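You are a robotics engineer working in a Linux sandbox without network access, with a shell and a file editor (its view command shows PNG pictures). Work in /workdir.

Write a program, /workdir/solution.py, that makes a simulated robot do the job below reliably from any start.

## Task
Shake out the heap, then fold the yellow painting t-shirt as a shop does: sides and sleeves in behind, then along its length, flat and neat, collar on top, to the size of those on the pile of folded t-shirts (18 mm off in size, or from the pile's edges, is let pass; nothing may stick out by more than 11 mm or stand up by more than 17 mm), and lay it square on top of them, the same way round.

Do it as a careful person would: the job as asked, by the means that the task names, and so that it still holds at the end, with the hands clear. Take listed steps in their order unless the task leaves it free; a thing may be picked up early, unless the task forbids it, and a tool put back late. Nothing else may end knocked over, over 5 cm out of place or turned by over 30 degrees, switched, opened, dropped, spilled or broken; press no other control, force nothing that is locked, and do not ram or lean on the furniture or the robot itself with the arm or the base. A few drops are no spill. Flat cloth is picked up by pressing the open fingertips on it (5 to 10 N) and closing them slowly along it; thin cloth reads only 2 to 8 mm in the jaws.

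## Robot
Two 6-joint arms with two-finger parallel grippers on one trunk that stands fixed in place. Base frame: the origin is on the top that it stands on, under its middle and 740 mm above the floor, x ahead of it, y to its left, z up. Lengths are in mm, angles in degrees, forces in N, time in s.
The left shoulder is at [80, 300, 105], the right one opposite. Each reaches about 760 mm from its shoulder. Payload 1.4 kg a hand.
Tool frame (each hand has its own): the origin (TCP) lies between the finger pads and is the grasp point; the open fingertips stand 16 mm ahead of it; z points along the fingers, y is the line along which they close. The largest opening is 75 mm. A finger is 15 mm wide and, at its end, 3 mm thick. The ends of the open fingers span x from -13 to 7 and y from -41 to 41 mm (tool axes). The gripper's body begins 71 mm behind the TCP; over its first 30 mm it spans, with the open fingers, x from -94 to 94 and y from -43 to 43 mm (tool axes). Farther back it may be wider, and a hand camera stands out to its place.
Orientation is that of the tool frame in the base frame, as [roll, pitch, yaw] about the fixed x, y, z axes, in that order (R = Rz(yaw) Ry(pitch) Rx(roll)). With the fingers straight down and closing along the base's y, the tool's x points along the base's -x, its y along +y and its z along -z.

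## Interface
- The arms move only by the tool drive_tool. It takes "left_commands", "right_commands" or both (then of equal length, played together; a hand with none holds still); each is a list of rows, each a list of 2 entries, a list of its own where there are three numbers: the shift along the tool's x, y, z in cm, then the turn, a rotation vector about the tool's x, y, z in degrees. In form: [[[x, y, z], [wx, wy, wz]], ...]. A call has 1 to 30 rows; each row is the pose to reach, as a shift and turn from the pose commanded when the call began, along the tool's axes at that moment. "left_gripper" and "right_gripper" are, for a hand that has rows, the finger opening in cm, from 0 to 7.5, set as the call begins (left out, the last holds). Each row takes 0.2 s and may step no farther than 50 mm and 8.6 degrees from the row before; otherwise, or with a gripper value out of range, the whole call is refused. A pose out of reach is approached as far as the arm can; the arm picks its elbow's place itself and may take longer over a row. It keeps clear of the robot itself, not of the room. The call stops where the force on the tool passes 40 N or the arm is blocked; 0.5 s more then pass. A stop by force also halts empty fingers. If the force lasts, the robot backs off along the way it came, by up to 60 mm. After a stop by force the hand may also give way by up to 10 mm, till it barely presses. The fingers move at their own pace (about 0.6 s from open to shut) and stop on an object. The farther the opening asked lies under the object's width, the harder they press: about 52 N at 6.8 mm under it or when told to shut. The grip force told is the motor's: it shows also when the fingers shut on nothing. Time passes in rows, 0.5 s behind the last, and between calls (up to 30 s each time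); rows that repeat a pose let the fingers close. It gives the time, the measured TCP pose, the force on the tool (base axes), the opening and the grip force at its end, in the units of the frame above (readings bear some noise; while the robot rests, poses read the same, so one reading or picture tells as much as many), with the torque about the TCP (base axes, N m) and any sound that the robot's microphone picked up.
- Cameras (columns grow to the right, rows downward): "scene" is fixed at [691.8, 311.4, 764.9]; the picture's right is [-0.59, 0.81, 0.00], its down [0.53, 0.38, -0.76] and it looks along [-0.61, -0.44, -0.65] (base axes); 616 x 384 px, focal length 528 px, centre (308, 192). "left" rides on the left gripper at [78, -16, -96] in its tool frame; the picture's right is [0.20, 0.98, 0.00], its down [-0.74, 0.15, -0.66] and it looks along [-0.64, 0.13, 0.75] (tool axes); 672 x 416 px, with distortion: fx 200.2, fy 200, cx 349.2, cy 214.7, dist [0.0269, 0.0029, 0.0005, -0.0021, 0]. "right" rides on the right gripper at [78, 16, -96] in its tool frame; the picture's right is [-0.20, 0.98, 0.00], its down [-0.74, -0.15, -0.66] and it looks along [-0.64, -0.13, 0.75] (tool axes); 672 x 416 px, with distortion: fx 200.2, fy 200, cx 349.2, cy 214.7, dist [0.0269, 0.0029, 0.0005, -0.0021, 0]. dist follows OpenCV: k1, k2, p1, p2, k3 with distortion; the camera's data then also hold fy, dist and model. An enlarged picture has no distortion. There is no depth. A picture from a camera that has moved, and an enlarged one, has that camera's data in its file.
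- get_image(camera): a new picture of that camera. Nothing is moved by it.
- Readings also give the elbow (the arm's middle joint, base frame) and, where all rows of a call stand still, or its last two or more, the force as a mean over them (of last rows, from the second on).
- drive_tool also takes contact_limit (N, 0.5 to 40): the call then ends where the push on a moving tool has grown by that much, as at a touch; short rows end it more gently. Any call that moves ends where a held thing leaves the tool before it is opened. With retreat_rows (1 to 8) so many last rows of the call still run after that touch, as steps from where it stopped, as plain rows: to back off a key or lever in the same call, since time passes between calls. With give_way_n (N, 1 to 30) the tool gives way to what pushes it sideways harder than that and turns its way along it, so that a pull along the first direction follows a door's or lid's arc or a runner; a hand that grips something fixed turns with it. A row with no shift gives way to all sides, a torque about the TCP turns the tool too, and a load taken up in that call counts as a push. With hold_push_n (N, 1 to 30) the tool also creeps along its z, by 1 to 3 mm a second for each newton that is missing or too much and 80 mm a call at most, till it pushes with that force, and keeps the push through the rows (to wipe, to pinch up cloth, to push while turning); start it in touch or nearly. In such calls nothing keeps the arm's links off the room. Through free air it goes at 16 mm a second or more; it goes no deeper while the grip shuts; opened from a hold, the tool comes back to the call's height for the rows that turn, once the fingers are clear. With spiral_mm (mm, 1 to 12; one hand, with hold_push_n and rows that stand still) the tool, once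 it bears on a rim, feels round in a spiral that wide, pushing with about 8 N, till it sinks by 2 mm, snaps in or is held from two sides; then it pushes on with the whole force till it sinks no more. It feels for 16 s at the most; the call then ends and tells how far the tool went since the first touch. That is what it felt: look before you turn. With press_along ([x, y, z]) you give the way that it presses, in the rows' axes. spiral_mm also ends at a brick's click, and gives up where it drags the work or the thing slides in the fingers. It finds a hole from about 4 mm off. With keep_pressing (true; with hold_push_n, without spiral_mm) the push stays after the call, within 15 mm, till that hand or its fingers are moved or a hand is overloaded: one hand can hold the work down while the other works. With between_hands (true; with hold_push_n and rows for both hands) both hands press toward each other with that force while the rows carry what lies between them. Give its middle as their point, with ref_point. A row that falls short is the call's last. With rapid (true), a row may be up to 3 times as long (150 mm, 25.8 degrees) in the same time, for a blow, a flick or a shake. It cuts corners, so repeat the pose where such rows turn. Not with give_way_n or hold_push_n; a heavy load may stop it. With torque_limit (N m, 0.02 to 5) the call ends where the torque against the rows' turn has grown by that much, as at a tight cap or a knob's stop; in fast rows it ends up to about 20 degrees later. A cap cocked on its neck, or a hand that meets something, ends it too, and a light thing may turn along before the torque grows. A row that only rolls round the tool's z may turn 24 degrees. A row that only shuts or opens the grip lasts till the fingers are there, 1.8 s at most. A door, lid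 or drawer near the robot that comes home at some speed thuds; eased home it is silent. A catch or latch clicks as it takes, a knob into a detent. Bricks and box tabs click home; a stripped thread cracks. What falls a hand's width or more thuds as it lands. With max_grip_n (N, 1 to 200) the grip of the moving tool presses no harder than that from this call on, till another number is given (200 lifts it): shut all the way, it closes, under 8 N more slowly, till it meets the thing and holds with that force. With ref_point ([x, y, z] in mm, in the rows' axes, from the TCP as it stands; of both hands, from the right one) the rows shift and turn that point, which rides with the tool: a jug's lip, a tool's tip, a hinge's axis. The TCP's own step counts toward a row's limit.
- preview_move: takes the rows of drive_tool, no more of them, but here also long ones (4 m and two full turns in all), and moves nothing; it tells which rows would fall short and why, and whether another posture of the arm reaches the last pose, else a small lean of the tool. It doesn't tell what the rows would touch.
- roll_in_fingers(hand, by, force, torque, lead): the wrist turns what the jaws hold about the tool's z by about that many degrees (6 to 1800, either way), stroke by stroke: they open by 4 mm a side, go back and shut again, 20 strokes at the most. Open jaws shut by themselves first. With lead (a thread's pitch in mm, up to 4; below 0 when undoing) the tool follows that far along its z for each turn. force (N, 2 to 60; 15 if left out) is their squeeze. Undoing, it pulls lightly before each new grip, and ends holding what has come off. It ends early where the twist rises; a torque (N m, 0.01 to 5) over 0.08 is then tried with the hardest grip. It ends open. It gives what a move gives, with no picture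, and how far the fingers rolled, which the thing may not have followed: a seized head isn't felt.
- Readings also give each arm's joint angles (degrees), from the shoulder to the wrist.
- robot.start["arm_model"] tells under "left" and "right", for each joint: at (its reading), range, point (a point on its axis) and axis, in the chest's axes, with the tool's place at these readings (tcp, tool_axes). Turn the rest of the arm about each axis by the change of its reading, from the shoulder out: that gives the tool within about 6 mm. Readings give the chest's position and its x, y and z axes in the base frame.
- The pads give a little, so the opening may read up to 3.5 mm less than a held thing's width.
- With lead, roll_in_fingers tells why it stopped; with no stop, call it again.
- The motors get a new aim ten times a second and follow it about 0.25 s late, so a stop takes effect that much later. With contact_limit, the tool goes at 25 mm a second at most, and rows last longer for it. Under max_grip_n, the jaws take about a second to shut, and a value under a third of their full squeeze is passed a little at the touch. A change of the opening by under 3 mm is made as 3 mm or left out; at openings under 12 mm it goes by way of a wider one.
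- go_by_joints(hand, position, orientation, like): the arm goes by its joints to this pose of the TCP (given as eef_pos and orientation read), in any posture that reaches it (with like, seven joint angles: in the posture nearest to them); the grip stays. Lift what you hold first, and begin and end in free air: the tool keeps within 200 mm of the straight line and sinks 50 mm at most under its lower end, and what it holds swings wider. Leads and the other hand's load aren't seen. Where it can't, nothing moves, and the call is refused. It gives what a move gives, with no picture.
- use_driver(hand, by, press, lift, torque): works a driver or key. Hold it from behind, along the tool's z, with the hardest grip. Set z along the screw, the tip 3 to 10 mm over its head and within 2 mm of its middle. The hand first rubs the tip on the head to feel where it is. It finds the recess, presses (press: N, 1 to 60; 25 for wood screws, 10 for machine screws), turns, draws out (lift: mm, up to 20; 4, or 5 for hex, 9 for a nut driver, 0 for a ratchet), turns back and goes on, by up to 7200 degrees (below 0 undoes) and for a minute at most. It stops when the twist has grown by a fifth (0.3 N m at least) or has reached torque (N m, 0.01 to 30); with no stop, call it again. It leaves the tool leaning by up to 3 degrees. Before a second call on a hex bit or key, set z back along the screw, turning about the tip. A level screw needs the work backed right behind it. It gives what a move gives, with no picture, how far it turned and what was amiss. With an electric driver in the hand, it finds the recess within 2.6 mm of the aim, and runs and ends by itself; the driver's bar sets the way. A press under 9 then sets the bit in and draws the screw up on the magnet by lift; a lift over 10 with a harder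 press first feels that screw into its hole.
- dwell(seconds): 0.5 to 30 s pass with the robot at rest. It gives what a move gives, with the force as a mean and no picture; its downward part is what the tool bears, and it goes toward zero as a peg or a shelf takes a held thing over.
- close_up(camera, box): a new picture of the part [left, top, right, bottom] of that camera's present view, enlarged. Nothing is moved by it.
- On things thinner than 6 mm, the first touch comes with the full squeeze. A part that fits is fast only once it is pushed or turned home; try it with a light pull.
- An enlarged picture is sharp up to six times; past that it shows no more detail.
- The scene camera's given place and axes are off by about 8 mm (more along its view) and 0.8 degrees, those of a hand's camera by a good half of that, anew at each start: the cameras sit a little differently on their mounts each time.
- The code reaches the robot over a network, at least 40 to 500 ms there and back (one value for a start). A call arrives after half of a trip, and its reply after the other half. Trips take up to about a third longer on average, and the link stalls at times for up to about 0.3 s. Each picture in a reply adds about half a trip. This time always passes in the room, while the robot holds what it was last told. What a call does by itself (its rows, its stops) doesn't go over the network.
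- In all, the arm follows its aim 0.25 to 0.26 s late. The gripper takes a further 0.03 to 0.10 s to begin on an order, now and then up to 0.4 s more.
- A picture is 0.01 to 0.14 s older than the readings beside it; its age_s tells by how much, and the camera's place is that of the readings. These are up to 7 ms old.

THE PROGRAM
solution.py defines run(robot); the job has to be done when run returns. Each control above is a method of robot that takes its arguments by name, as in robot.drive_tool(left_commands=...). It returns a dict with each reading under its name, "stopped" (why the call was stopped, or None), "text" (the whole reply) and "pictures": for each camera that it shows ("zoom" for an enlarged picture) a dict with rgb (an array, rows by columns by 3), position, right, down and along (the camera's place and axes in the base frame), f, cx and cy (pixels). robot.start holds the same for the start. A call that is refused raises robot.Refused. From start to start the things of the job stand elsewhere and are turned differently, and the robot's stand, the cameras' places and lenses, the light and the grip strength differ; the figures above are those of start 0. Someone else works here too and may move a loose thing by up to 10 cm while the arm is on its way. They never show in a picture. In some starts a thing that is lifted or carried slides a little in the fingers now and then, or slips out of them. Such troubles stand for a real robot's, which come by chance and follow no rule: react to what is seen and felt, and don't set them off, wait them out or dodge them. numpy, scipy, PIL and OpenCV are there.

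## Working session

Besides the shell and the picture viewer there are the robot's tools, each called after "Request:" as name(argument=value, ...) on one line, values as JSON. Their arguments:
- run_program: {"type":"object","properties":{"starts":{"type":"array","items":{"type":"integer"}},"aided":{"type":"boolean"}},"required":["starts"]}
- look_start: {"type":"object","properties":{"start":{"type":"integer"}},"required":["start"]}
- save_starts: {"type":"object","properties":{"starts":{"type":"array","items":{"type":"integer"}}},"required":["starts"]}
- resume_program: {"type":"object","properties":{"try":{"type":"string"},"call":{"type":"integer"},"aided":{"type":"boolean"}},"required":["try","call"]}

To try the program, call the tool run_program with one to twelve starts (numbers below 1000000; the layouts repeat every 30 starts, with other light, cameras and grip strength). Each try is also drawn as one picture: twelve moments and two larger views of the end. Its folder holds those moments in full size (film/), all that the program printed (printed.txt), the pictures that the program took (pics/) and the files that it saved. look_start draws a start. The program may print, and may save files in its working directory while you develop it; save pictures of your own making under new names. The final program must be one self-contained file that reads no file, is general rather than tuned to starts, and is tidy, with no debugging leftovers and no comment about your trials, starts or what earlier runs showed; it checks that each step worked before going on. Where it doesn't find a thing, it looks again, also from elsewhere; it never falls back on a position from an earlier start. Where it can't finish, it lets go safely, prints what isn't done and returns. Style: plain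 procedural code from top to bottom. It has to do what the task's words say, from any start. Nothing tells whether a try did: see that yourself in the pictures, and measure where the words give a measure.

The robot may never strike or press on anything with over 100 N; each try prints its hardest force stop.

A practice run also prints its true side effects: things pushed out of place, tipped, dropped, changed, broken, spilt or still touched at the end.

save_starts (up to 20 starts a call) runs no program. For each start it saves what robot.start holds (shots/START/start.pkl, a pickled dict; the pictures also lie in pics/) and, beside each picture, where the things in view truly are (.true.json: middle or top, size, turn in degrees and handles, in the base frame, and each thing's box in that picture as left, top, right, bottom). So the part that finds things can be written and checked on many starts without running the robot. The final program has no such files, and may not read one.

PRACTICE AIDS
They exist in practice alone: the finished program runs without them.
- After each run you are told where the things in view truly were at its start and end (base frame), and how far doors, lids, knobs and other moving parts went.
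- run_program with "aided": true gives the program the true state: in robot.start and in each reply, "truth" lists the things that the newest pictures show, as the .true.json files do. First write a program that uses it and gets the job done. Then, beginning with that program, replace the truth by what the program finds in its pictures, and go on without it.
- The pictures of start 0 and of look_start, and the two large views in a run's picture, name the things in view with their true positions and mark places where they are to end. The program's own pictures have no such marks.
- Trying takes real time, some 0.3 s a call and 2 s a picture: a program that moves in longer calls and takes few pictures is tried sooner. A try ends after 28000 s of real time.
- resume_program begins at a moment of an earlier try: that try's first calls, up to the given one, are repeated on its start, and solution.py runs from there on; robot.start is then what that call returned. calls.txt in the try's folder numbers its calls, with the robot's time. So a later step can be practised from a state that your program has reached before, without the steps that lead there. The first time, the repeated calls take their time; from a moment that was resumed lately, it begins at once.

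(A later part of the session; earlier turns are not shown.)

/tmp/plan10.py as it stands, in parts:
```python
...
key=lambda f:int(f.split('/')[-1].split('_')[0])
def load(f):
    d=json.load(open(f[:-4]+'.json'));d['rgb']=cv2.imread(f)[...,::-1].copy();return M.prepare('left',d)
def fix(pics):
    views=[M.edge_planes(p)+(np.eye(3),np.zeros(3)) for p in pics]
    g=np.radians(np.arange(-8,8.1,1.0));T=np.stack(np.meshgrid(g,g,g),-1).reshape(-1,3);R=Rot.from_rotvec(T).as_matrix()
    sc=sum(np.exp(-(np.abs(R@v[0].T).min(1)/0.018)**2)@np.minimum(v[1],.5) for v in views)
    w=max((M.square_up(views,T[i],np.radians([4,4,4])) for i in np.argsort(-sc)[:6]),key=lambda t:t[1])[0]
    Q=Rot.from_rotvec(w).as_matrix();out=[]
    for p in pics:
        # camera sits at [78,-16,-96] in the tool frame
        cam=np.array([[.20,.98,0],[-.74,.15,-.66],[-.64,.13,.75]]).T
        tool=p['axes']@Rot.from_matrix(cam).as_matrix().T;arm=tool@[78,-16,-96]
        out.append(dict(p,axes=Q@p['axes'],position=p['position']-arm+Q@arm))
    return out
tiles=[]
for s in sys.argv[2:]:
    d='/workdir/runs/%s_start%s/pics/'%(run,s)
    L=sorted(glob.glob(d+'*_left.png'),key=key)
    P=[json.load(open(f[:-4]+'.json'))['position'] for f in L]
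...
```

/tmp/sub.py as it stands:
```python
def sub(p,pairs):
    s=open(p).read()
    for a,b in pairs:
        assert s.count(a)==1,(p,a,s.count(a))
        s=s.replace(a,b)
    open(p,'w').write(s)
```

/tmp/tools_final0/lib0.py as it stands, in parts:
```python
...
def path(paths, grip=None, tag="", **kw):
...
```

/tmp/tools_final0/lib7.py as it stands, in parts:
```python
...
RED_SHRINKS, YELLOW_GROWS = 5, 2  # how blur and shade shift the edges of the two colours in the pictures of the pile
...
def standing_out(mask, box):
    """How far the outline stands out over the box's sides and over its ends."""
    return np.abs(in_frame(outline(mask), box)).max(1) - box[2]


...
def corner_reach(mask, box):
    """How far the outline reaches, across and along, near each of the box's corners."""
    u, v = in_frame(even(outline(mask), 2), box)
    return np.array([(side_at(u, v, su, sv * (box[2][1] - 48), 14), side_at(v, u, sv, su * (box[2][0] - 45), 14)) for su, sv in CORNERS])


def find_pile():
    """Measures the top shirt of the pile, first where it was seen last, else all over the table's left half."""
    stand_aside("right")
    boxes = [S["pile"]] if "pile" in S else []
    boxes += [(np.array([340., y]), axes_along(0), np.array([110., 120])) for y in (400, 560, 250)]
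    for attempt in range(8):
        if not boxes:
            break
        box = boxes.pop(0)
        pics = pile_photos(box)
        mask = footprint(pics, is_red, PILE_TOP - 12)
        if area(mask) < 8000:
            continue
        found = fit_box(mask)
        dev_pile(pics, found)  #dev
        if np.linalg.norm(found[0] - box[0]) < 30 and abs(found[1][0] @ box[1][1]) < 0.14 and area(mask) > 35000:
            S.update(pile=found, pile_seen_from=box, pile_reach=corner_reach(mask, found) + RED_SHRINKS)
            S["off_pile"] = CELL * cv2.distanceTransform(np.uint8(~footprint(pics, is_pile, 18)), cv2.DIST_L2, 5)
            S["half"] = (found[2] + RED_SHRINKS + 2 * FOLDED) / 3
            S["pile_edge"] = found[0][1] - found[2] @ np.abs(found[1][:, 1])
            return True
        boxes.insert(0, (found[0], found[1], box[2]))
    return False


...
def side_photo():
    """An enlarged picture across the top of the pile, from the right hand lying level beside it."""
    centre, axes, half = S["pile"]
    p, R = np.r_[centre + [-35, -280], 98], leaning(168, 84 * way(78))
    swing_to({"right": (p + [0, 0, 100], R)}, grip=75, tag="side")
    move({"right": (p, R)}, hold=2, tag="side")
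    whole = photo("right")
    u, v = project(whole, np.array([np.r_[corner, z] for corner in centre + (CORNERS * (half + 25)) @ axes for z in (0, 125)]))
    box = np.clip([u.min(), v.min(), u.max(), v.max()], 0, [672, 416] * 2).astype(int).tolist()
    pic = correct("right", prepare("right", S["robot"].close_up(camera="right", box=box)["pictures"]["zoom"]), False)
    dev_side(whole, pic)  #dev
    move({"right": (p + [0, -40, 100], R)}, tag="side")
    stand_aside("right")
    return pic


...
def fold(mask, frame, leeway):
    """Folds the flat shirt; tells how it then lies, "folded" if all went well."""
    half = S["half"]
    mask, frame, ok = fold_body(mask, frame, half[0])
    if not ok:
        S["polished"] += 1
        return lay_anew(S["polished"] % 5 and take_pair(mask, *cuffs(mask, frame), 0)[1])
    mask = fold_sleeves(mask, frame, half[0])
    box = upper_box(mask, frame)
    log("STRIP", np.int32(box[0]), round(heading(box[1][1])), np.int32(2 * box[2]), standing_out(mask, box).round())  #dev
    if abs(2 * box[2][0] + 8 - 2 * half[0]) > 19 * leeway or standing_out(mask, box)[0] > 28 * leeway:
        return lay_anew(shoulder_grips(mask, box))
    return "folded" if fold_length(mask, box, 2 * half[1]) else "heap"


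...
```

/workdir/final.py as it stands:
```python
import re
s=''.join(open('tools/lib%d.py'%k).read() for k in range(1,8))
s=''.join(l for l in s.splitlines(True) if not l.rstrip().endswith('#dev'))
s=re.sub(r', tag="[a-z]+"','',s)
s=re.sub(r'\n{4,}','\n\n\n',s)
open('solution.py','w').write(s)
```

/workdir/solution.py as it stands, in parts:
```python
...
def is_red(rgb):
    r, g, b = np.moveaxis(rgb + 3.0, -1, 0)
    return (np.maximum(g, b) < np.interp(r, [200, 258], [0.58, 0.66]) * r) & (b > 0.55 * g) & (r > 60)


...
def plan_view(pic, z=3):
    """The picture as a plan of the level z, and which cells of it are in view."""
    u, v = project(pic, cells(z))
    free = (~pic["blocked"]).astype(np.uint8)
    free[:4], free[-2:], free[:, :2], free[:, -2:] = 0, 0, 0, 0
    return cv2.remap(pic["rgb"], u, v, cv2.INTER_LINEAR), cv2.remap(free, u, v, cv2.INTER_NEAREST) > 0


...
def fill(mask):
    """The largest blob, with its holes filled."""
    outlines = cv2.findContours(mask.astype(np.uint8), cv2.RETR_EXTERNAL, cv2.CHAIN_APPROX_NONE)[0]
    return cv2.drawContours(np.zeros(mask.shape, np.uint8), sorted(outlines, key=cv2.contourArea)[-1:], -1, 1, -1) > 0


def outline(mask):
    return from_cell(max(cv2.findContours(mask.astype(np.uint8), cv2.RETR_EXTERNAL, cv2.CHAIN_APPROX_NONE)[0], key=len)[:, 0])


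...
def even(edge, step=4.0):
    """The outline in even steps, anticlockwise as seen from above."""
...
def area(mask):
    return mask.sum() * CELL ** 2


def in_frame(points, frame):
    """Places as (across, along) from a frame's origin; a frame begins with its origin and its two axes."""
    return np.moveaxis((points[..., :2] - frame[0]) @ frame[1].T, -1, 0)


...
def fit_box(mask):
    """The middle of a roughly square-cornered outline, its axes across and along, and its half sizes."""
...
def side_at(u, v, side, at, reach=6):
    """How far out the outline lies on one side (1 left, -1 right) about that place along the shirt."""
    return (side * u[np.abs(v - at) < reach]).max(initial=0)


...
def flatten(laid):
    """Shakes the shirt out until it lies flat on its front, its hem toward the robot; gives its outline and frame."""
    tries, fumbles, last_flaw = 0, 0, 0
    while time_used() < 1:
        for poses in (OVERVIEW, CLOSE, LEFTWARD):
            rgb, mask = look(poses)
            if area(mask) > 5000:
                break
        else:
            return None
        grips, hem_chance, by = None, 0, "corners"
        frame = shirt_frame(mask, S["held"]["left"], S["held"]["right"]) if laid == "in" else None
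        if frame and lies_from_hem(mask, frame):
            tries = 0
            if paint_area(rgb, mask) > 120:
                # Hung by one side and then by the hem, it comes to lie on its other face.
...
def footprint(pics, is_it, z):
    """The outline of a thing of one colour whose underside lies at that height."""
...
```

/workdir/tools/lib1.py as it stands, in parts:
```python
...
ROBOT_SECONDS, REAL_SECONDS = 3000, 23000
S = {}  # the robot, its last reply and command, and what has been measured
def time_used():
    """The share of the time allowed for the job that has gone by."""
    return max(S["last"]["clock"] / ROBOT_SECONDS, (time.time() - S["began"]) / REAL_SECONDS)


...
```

View /workdir/view/c1.png

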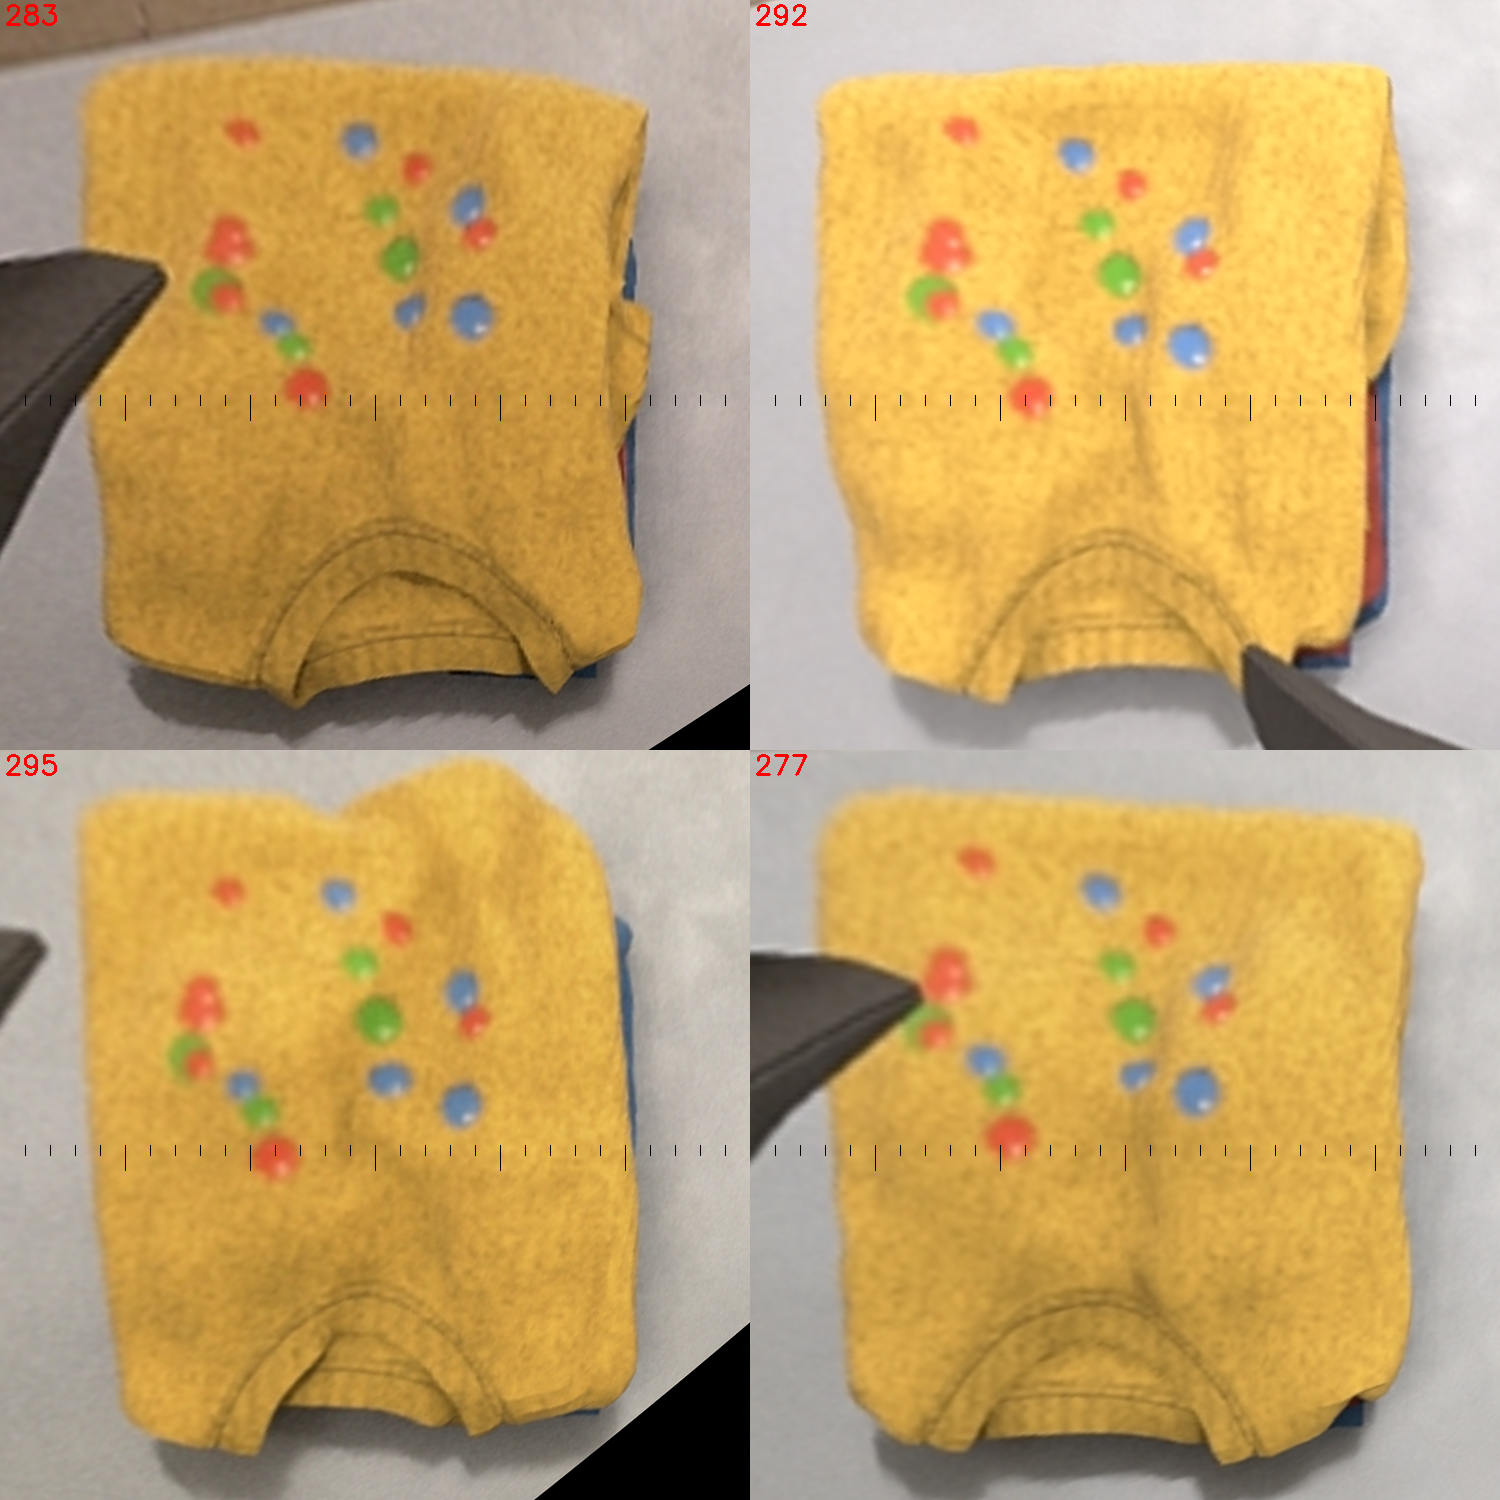

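View /workdir/view/c2.png

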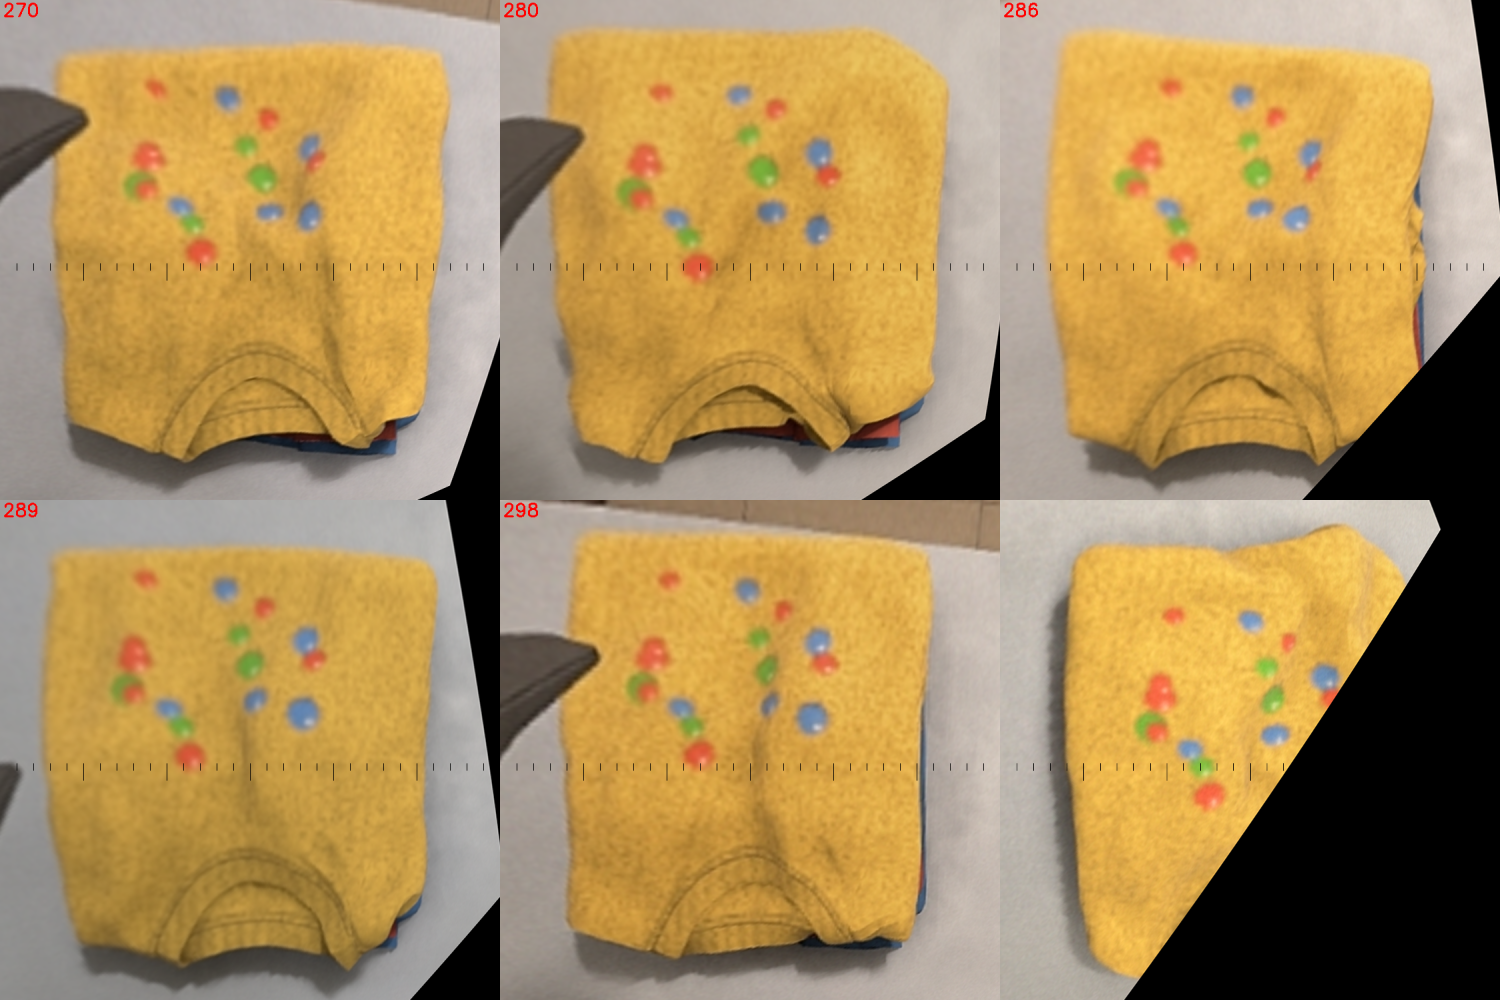

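```bash
cd /workdir; cat > /tmp/rob.py <<'EOF'
import re,sys,pickle
src=open('/tmp/plan10.py').read().split("tiles=[]")[0]
exec(src)
res={}
for s in sys.argv[2:]:
    d='/workdir/runs/%s_start%s/pics/'%(run,s)
    L=sorted(glob.glob(d+'*_left.png'),key=key);Z=sorted(glob.glob(d+'*_zoom.png'),key=key)
    P=[json.load(open(f[:-4]+'.json'))['position'] for f in L]
    for n,z in enumerate(Z):
        last=[i for i in range(len(L)) if key(L[i])<key(z)][-2:]
        G=[]
        for j in last:
            pics=[load(L[i]) for i in range(j+1) if np.linalg.norm(np.subtract(P[i],P[j]))<6]
            red=[p for p in pics if M.area(M.fill(M.is_red(M.plan_view(p,30)[0].astype(float))))>25000]
            G.append(fix([red[-1],pics[-1]]))
        res[s,n,n==len(Z)-1]=(M.footprint([G[0][0],G[1][0]],M.is_red,29),M.footprint([G[0][1],G[1][1]],M.is_yellow,47))
pickle.dump(res,open('/tmp/rob_%s.pkl'%sys.argv[2],'wb'))
EOF
python3 /tmp/rob.py 040 270 273 277 280 283 & python3 /tmp/rob.py 040 286 289 292 295 298; wait
cat > /tmp/rob2.py <<'EOF'
import pickle,numpy as np,importlib.util
sp=importlib.util.spec_from_file_location('M','/workdir/solution.py');M=importlib.util.module_from_spec(sp);sp.loader.exec_module(M)
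R={**pickle.load(open('/tmp/rob_270.pkl','rb')),**pickle.load(open('/tmp/rob_286.pkl','rb'))}
def prof(mask):
    b=M.fit_box(mask);u,v=M.in_frame(M.even(M.outline(mask),2),b);o=[]
    for a,c,s,h in((u,v,1,b[2][1]-30),(u,v,-1,b[2][1]-30),(v,u,1,b[2][0]-15),(v,u,-1,b[2][0]-15)):
        p=np.array([M.side_at(a,c,s,t,3) for t in np.arange(-h,h,4)]);o.append(p.max()-np.median(p))
    return np.round(o)
for k,(rm,ym) in R.items():
    rb,yb=M.fit_box(rm),M.fit_box(ym)
    ext=lambda m:(lambda a:np.array([a[0].max(),-a[0].min(),a[1].max(),-a[1].min()]))(M.in_frame(M.outline(m),rb))
    e=ext(ym)-ext(rm)-7
    print(k,'past own median edge L,R,fold,collar',prof(ym),' red',prof(rm),' past pile',e.round(),' size',np.round([e[0]+e[1],e[2]+e[3]]))
EOF
python3 /tmp/rob2.py
```

```text
('270', 0, False) past own median edge L,R,fold,collar [3. 5. 3. 9.]  red [2. 3. 2. 4.]  past pile [10.  2. -8.  8.]  size [12. -1.]
('270', 1, True) past own median edge L,R,fold,collar [ 2.  5.  3. 12.]  red [3. 2. 2. 3.]  past pile [ 3.  8. -3.  2.]  size [11. -1.]
('273', 0, False) past own median edge L,R,fold,collar [ 7. 14.  3. 12.]  red [2. 4. 3. 2.]  past pile [ 7.  5. -7.  7.]  size [12. -0.]
('273', 1, False) past own median edge L,R,fold,collar [ 7.  4.  2. 11.]  red [2. 4. 4. 3.]  past pile [ 18.  23. -12.   6.]  size [41. -6.]
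('273', 2, True) past own median edge L,R,fold,collar [ 3. 11.  2.  7.]  red [2. 5. 4. 3.]  past pile [ 9. 13. -7.  5.]  size [22. -3.]
('277', 0, True) past own median edge L,R,fold,collar [ 3.  8.  4. 11.]  red [2. 5. 4. 3.]  past pile [-0.  3. -7. 10.]  size [3. 3.]
('280', 0, False) past own median edge L,R,fold,collar [ 5.  4.  2. 13.]  red [2. 4. 3. 3.]  past pile [ 9. 12.  0.  5.]  size [20.  6.]
('280', 1, True) past own median edge L,R,fold,collar [ 5.  8.  1. 17.]  red [2. 4. 3. 5.]  past pile [4. 5. 3. 2.]  size [10.  5.]
('283', 0, True) past own median edge L,R,fold,collar [ 2.  6.  3. 11.]  red [2. 3. 2. 4.]  past pile [1. 1. 0. 9.]  size [2. 9.]
('286', 0, True) past own median edge L,R,fold,collar [ 4.  6.  7. 11.]  red [1. 6. 2. 4.]  past pile [10. -3.  8.  7.]  size [ 7. 15.]
('289', 0, False) past own median edge L,R,fold,collar [ 6. 10.  2. 14.]  red [2. 3. 2. 5.]  past pile [-2.  9. -2. -0.]  size [ 7. -2.]
('289', 1, False) past own median edge L,R,fold,collar [ 9. 11.  2. 10.]  red [2. 3. 3. 5.]  past pile [ 5.  0. 12.  9.]  size [ 5. 21.]
('289', 2, True) past own median edge L,R,fold,collar [ 4.  7.  2. 10.]  red [2. 4. 3. 5.]  past pile [ 2.  1. -7.  6.]  size [ 3. -1.]
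('292', 0, False) past own median edge L,R,fold,collar [ 9. 10.  1. 15.]  red [4. 6. 2. 3.]  past pile [10.  3.  6.  6.]  size [13. 11.]
('292', 1, False) past own median edge L,R,fold,collar [ 4. 12. 16. 13.]  red [1. 5. 3. 2.]  past pile [ 9. 17. 18. 10.]  size [27. 28.]
('292', 2, True) past own median edge L,R,fold,collar [ 5. 12.  5.  8.]  red [1. 3. 3. 5.]  past pile [ 9.  1. -2.  5.]  size [10.  3.]
('295', 0, True) past own median edge L,R,fold,collar [2. 2. 6. 6.]  red [2. 4. 3. 3.]  past pile [ 1. -6. 11.  8.]  size [-5. 19.]
('298', 0, False) past own median edge L,R,fold,collar [5. 8. 5. 9.]  red [2. 4. 3. 3.]  past pile [-1.  4. -5.  6.]  size [3. 0.]
('298', 1, True) past own median edge L,R,fold,collar [3. 3. 1. 7.]  red [2. 4. 3. 3.]  past pile [-4. -2. -6.  2.]  size [-7. -4.]
```

```bash
cd /workdir; cp -r tools /tmp/tools_040; cat > /tmp/rob3.py <<'EOF'
import pickle,numpy as np,importlib.util,re
sp=importlib.util.spec_from_file_location('M','/workdir/solution.py');M=importlib.util.module_from_spec(sp);sp.loader.exec_module(M)
R={**pickle.load(open('/tmp/rob_270.pkl','rb')),**pickle.load(open('/tmp/rob_286.pkl','rb'))}
sp=lambda m,b:np.ptp(M.in_frame(M.outline(m),b),axis=1)
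A=[]
for k,(rm,ym) in R.items():
    rb,yb=M.fit_box(rm),M.fit_box(ym)
    half=(rb[2]+5+2*M.FOLDED)/3
    a=np.r_[2*(yb[2]-2-half-1),sp(ym,yb)-sp(rm,rb)-14,sp(ym,rb)-sp(rm,rb)-14,sp(rm,rb)+10]
    A.append(a);print(k,'box',a[:2].round(),'own-frame spans',a[2:4].round(),'pile-frame spans',a[4:6].round(),'red spans',a[6:].round())
print(np.median(A,0).round(1),np.std(A,0).round(1))
EOF
python3 /tmp/rob3.py; grep -n "ROBOT_SECONDS\|pile_reach\|def misfit_on_pile\|0.62 + \|0.87" tools/lib[1-7].py; grep -n "def misfit_on_pile" -A26 tools/lib7.py
```

```text
('270', 0, False) box [ 3. -6.] own-frame spans [15.  1.] pile-frame spans [12. -1.] red spans [214. 240.]
('270', 1, True) box [ 5. -6.] own-frame spans [11.  0.] pile-frame spans [11. -1.] red spans [215. 240.]
('273', 0, False) box [ 1. -7.] own-frame spans [14. -0.] pile-frame spans [12. -0.] red spans [218. 242.]
('273', 1, False) box [ 30. -10.] own-frame spans [37. -3.] pile-frame spans [41. -6.] red spans [216. 245.]
('273', 2, True) box [14. -6.] own-frame spans [21. -3.] pile-frame spans [22. -3.] red spans [217. 244.]
('277', 0, True) box [-1. -1.] own-frame spans [4. 6.] pile-frame spans [3. 3.] red spans [221. 242.]
('280', 0, False) box [16. -4.] own-frame spans [19.  2.] pile-frame spans [20.  6.] red spans [216. 244.]
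('280', 1, True) box [5. 1.] own-frame spans [10.  5.] pile-frame spans [10.  5.] red spans [218. 245.]
('283', 0, True) box [-7.  0.] own-frame spans [1. 9.] pile-frame spans [2. 9.] red spans [211. 240.]
('286', 0, True) box [1. 1.] own-frame spans [ 7. 15.] pile-frame spans [ 7. 15.] red spans [216. 236.]
('289', 0, False) box [ -6. -12.] own-frame spans [ 9. -3.] pile-frame spans [ 7. -2.] red spans [213. 241.]
('289', 1, False) box [-11.  17.] own-frame spans [ 4. 22.] pile-frame spans [ 5. 21.] red spans [215. 242.]
('289', 2, True) box [-4. -8.] own-frame spans [ 3. -0.] pile-frame spans [ 3. -1.] red spans [213. 242.]
('292', 0, False) box [-1.  6.] own-frame spans [12. 11.] pile-frame spans [13. 11.] red spans [219. 241.]
('292', 1, False) box [17. 13.] own-frame spans [26. 28.] pile-frame spans [27. 28.] red spans [218. 241.]
('292', 2, True) box [-3. -2.] own-frame spans [9. 6.] pile-frame spans [10.  3.] red spans [216. 244.]
('295', 0, True) box [-9.  2.] own-frame spans [-9. 12.] pile-frame spans [-5. 19.] red spans [215. 240.]
('298', 0, False) box [-7. -6.] own-frame spans [6. 4.] pile-frame spans [3. 0.] red spans [213. 237.]
('298', 1, True) box [-12.  -9.] own-frame spans [-10.  -3.] pile-frame spans [-7. -4.] red spans [215. 237.]
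[ -0.6  -4.1   8.9   3.6   9.9   2.6 215.6 241.3] [10.7  7.4 10.8  8.4 10.9  9.1  2.4  2.5]
tools/lib1.py:18:ROBOT_SECONDS, REAL_SECONDS = 3000, 23000
tools/lib1.py:24:    return max(S["last"]["clock"] / ROBOT_SECONDS, (time.time() - S["began"]) / REAL_SECONDS)
tools/lib7.py:233:            S.update(pile=found, pile_seen_from=box, pile_reach=corner_reach(mask, found) + RED_SHRINKS)
tools/lib7.py:351:    errors = np.full((4, 2), -999) if pushed > 20 or area(mask) < 5000 else corner_reach(mask, S["pile"]) - YELLOW_GROWS - S["pile_reach"]
tools/lib7.py:421:def misfit_on_pile():
tools/lib7.py:539:            if misfit_on_pile() < min(0.62 + 0.45 * time_used(), 1):
tools/lib7.py:541:            if time_used() > 0.87:
421:def misfit_on_pile():
422-    """Pats the shirt flat and gives how far it then is from lying square and neat on the pile; under 1 is fine."""
423-    S["name"] = "laid"  #dev
424-    mask, errors, pushed = look_on_pile()
425-    for attempt in range(3):
426-        if pushed > 6 or not 11 < np.abs(errors).max() < 48 or needs_of(errors).max() < 7.5:
427-            break
428-        draw_out(mask, errors)
429-        S["name"] = "drawn"  #dev
430-        mask, errors, pushed = look_on_pile()
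431-    if np.abs(errors).max() < 32:
432-        pat(fit_box(mask))
433-        S["name"] = "patted"  #dev
434-        mask, errors, pushed = look_on_pile()
435-    if np.abs(errors).max() >= 32:
436-        return np.inf
437-    box, up = fit_box(mask), standing_up(side_photo())
438-    edges = np.abs(np.sort([errors[::2, 0], errors[1::2, 0], errors[:2, 1], errors[2:, 1]]) @ [0.25, 0.75]).max() + 0.6 * pushed
439-    size = 2 * np.abs(box[2] - YELLOW_GROWS - S["half"] - 1).max()
440-    out = standing_out(mask, box).max()
441-    print(f"On the pile: {edges:.0f} mm off its edges, {size:.0f} mm off in size, sticking out by {out:.0f} mm, standing up by {up:.0f} mm.")
442-    return max(edges / 20, np.abs(errors).max() / 28, size / 18, out / 13.5, up / 22)
443-
444-
445-def take_off():
446-    """Takes the shirt off the pile again by a shoulder and lays it out on the table."""
447-    stand_aside("right")
```

```bash
cd /workdir; cat > /tmp/e2.py <<'EOF'
import sys; sys.path.insert(0,'/tmp')
from sub import sub
sub('/workdir/tools/lib1.py',[("ROBOT_SECONDS, REAL_SECONDS = 3000, 23000","ROBOT_SECONDS, REAL_SECONDS = 4800, 22000")])
sub('/workdir/tools/lib7.py',[
('''            S.update(pile=found, pile_seen_from=box, pile_reach=corner_reach(mask, found) + RED_SHRINKS)
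''','''            S.update(pile=found, pile_seen_from=box, pile_reach=corner_reach(mask, found) + RED_SHRINKS)
            S["pile_spans"] = spans(mask, found) + 2 * RED_SHRINKS
'''),
('''def find_pile():
''','''def spans(mask, box):
    """The outline's width and length between its outermost points."""
    return np.ptp(in_frame(outline(mask), box), axis=1)


def find_pile():
'''),
('''def misfit_on_pile():
    """Pats the shirt flat and gives how far it then is from lying square and neat on the pile; under 1 is fine."""
''','''def bulge(mask, box):
    """How far the outline stands out over the median line of either side or of the fold."""
    u, v = in_frame(even(outline(mask), 2), box)
    edges = [(u, v, 1, box[2][1] - 30), (u, v, -1, box[2][1] - 30), (v, u, 1, box[2][0] - 15)]
    lines = [[side_at(a, b, side, at, 3) for at in np.arange(-half, half, 4)] for a, b, side, half in edges]
    return max(max(line) - np.median(line) for line in lines)


def misfit_on_pile():
    """Pats the shirt flat and gives how far it then is from lying square and neat on the pile; 1 is at the task's limits."""
'''),
('''    size = 2 * np.abs(box[2] - YELLOW_GROWS - S["half"] - 1).max()
    out = standing_out(mask, box).max()
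''','''    size = np.abs([2 * (box[2] - YELLOW_GROWS - S["half"] - 1), spans(mask, S["pile"]) - 2 * YELLOW_GROWS - S["pile_spans"]]).max()
    out = max(standing_out(mask, box).max(), bulge(mask, box))
'''),
("max(edges / 20, np.abs(errors).max() / 28, size / 18, out / 13.5, up / 22)","max(edges / 18, np.abs(errors).max() / 24, size / 18, out / 11, up / 17)"),
("min(0.62 + 0.45 * time_used(), 1)","min(0.8 + 0.25 * time_used(), 1)"),
('''    half = S["half"]
''','''    half = S["half"] - [1.5, 0]  # an uneven side adds to the width
'''),
])
EOF
python3 /tmp/e2.py && python3 final.py && diff /tmp/solution_040.py solution.py
cat > /tmp/replay.py <<'EOF'
"""feeds recorded pictures through the program's own find_pile and misfit_on_pile"""
import sys
exec(open('/tmp/plan10.py').read().split("tiles=[]")[0])
import re,io,contextlib
for s in sys.argv[2:]:
    d='/workdir/runs/%s_start%s/'%(run,s)
    L=sorted(glob.glob(d+'pics/*_left.png'),key=key);Z=sorted(glob.glob(d+'pics/*_zoom.png'),key=key)
    P=[json.load(open(f[:-4]+'.json'))['position'] for f in L]
    ups=[float(x) for x in re.findall(r'standing up by (\w+) mm',open(d+'printed.txt').read())]
    T=[float(l.split()[1]) for l in open(d+'calls.txt') if 'close_up' in l]
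    for n,z in enumerate(Z):
        G=[]
        for j in [i for i in range(len(L)) if key(L[i])<key(z)][-2:]:
            pics=[load(L[i]) for i in range(j+1) if np.linalg.norm(np.subtract(P[i],P[j]))<6]
            G.append(fix([[p for p in pics if M.area(M.fill(M.is_red(M.plan_view(p,30)[0].astype(float))))>25000][-1],pics[-1]]))
        M.S.clear();M.stand_aside=M.pat=M.side_photo=lambda *a:None;M.draw_out=lambda *a:None;M.standing_up=lambda p:ups[n]
        M.pile_photos=lambda b:[G[0][0],G[1][0]];assert M.find_pile()
        M.pile_photos=lambda b:[G[0][1],G[1][1]]
        f=io.StringIO()
        with contextlib.redirect_stdout(f): m=M.misfit_on_pile()
        th=min(.8+.25*T[n]/4800,1)
        print(s,n,'final' if n==len(Z)-1 else '     ','%.2f vs %.2f'%(m,th),'KEEP ' if m<th else 'again',f.getvalue().strip()[13:])
EOF
python3 /tmp/replay.py 040 270 273 277 280 283 > /tmp/r1.txt & python3 /tmp/replay.py 040 286 289 292 295 298 > /tmp/r2.txt; wait; cat /tmp/r1.txt /tmp/r2.txt
```

```text
18c18
< ROBOT_SECONDS, REAL_SECONDS = 3000, 23000
---
> ROBOT_SECONDS, REAL_SECONDS = 4800, 22000
1403a1404,1408
> def spans(mask, box):
>     """The outline's width and length between its outermost points."""
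>     return np.ptp(in_frame(outline(mask), box), axis=1)
> 
> 
1419a1425
>             S["pile_spans"] = spans(mask, found) + 2 * RED_SHRINKS
1596a1603,1610
> def bulge(mask, box):
>     """How far the outline stands out over the median line of either side or of the fold."""
>     u, v = in_frame(even(outline(mask), 2), box)
>     edges = [(u, v, 1, box[2][1] - 30), (u, v, -1, box[2][1] - 30), (v, u, 1, box[2][0] - 15)]
>     lines = [[side_at(a, b, side, at, 3) for at in np.arange(-half, half, 4)] for a, b, side, half in edges]
>     return max(max(line) - np.median(line) for line in lines)
> 
> 
1598c1612
<     """Pats the shirt flat and gives how far it then is from lying square and neat on the pile; under 1 is fine."""
---
>     """Pats the shirt flat and gives how far it then is from lying square and neat on the pile; 1 is at the task's limits."""
1612,1613c1626,1627
<     size = 2 * np.abs(box[2] - YELLOW_GROWS - S["half"] - 1).max()
<     out = standing_out(mask, box).max()
---
>     size = np.abs([2 * (box[2] - YELLOW_GROWS - S["half"] - 1), spans(mask, S["pile"]) - 2 * YELLOW_GROWS - S["pile_spans"]]).max()
>     out = max(standing_out(mask, box).max(), bulge(mask, box))
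1615c1629
<     return max(edges / 20, np.abs(errors).max() / 28, size / 18, out / 13.5, up / 22)
---
>     return max(edges / 18, np.abs(errors).max() / 24, size / 18, out / 11, up / 17)
1643c1657
<     half = S["half"]
---
>     half = S["half"] - [1.5, 0]  # an uneven side adds to the width
1707c1721
<             if misfit_on_pile() < min(0.62 + 0.45 * time_used(), 1):
---
>             if misfit_on_pile() < min(0.8 + 0.25 * time_used(), 1):
270 0       0.88 vs 0.82 again 10 mm off its edges, 12 mm off in size, sticking out by 10 mm, standing up by 6 mm.
270 1 final 0.64 vs 0.85 KEEP  9 mm off its edges, 11 mm off in size, sticking out by 5 mm, standing up by 8 mm.
273 0       1.30 vs 0.82 again 8 mm off its edges, 12 mm off in size, sticking out by 14 mm, standing up by 4 mm.
273 1       inf vs 0.84 again 24 mm off its edges, 41 mm off in size, sticking out by 8 mm, standing up by inf mm.
273 2 final 1.20 vs 0.88 again 12 mm off its edges, 22 mm off in size, sticking out by 11 mm, standing up by 7 mm.
277 0 final 0.92 vs 0.86 again 9 mm off its edges, 3 mm off in size, sticking out by 10 mm, standing up by 5 mm.
280 0       1.13 vs 0.84 again 14 mm off its edges, 20 mm off in size, sticking out by 7 mm, standing up by 7 mm.
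280 1 final 0.68 vs 0.86 KEEP  8 mm off its edges, 10 mm off in size, sticking out by 8 mm, standing up by 10 mm.
283 0 final 0.64 vs 0.82 KEEP  10 mm off its edges, 9 mm off in size, sticking out by 7 mm, standing up by 3 mm.
286 0 final 0.83 vs 0.82 again 13 mm off its edges, 15 mm off in size, sticking out by 7 mm, standing up by 10 mm.
289 0       0.92 vs 0.83 again 9 mm off its edges, 12 mm off in size, sticking out by 10 mm, standing up by 9 mm.
289 1       1.17 vs 0.87 again 14 mm off its edges, 21 mm off in size, sticking out by 11 mm, standing up by 3 mm.
289 2 final 0.70 vs 0.89 KEEP  6 mm off its edges, 8 mm off in size, sticking out by 8 mm, standing up by 7 mm.
292 0       1.14 vs 0.84 again 8 mm off its edges, 13 mm off in size, sticking out by 13 mm, standing up by 7 mm.
292 1       1.54 vs 0.87 again 16 mm off its edges, 28 mm off in size, sticking out by 16 mm, standing up by 0 mm.
292 2 final 1.07 vs 0.90 again 7 mm off its edges, 10 mm off in size, sticking out by 12 mm, standing up by 7 mm.
295 0 final 1.03 vs 0.82 again 12 mm off its edges, 19 mm off in size, sticking out by 6 mm, standing up by 7 mm.
298 0       1.04 vs 0.83 again 6 mm off its edges, 7 mm off in size, sticking out by 11 mm, standing up by 10 mm.
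298 1 final 0.68 vs 0.86 KEEP  3 mm off its edges, 12 mm off in size, sticking out by 4 mm, standing up by 8 mm.
```

```bash
cd /workdir; python3 - <<'EOF'
import sys; sys.path.insert(0,'/tmp')
from sub import sub
sub('/workdir/tools/lib7.py',[("min(0.8 + 0.25 * time_used(), 1)","min(0.84 + 0.2 * time_used(), 1)")])
EOF
python3 final.py; cp solution.py /tmp/solution_final.py; python3 - <<'EOF'
import sys; sys.path.insert(0,'/tmp')
from sub import sub
sub('/workdir/solution.py',[
('''    tries, fumbles, last_flaw = 0, 0, 0
    while time_used() < 1:
''','''    tries, fumbles, last_flaw = 0, 0, 0
    while time_used() < 1:
        if "truth" in S["robot"].start and S["last"]["clock"] > 390:
            print("practice run cut short")
            return None
'''),
('''            if time_used() > 0.87:
''','''            if time_used() > 0.87 or "truth" in S["robot"].start:
''')])
EOF
diff /tmp/solution_final.py solution.py; python3 -c "import ast;ast.parse(open('/workdir/solution.py').read())"
```

```text
1141a1142,1144
>         if "truth" in S["robot"].start and S["last"]["clock"] > 390:
>             print("practice run cut short")
>             return None
1723c1726
<             if time_used() > 0.87:
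---
>             if time_used() > 0.87 or "truth" in S["robot"].start:
```

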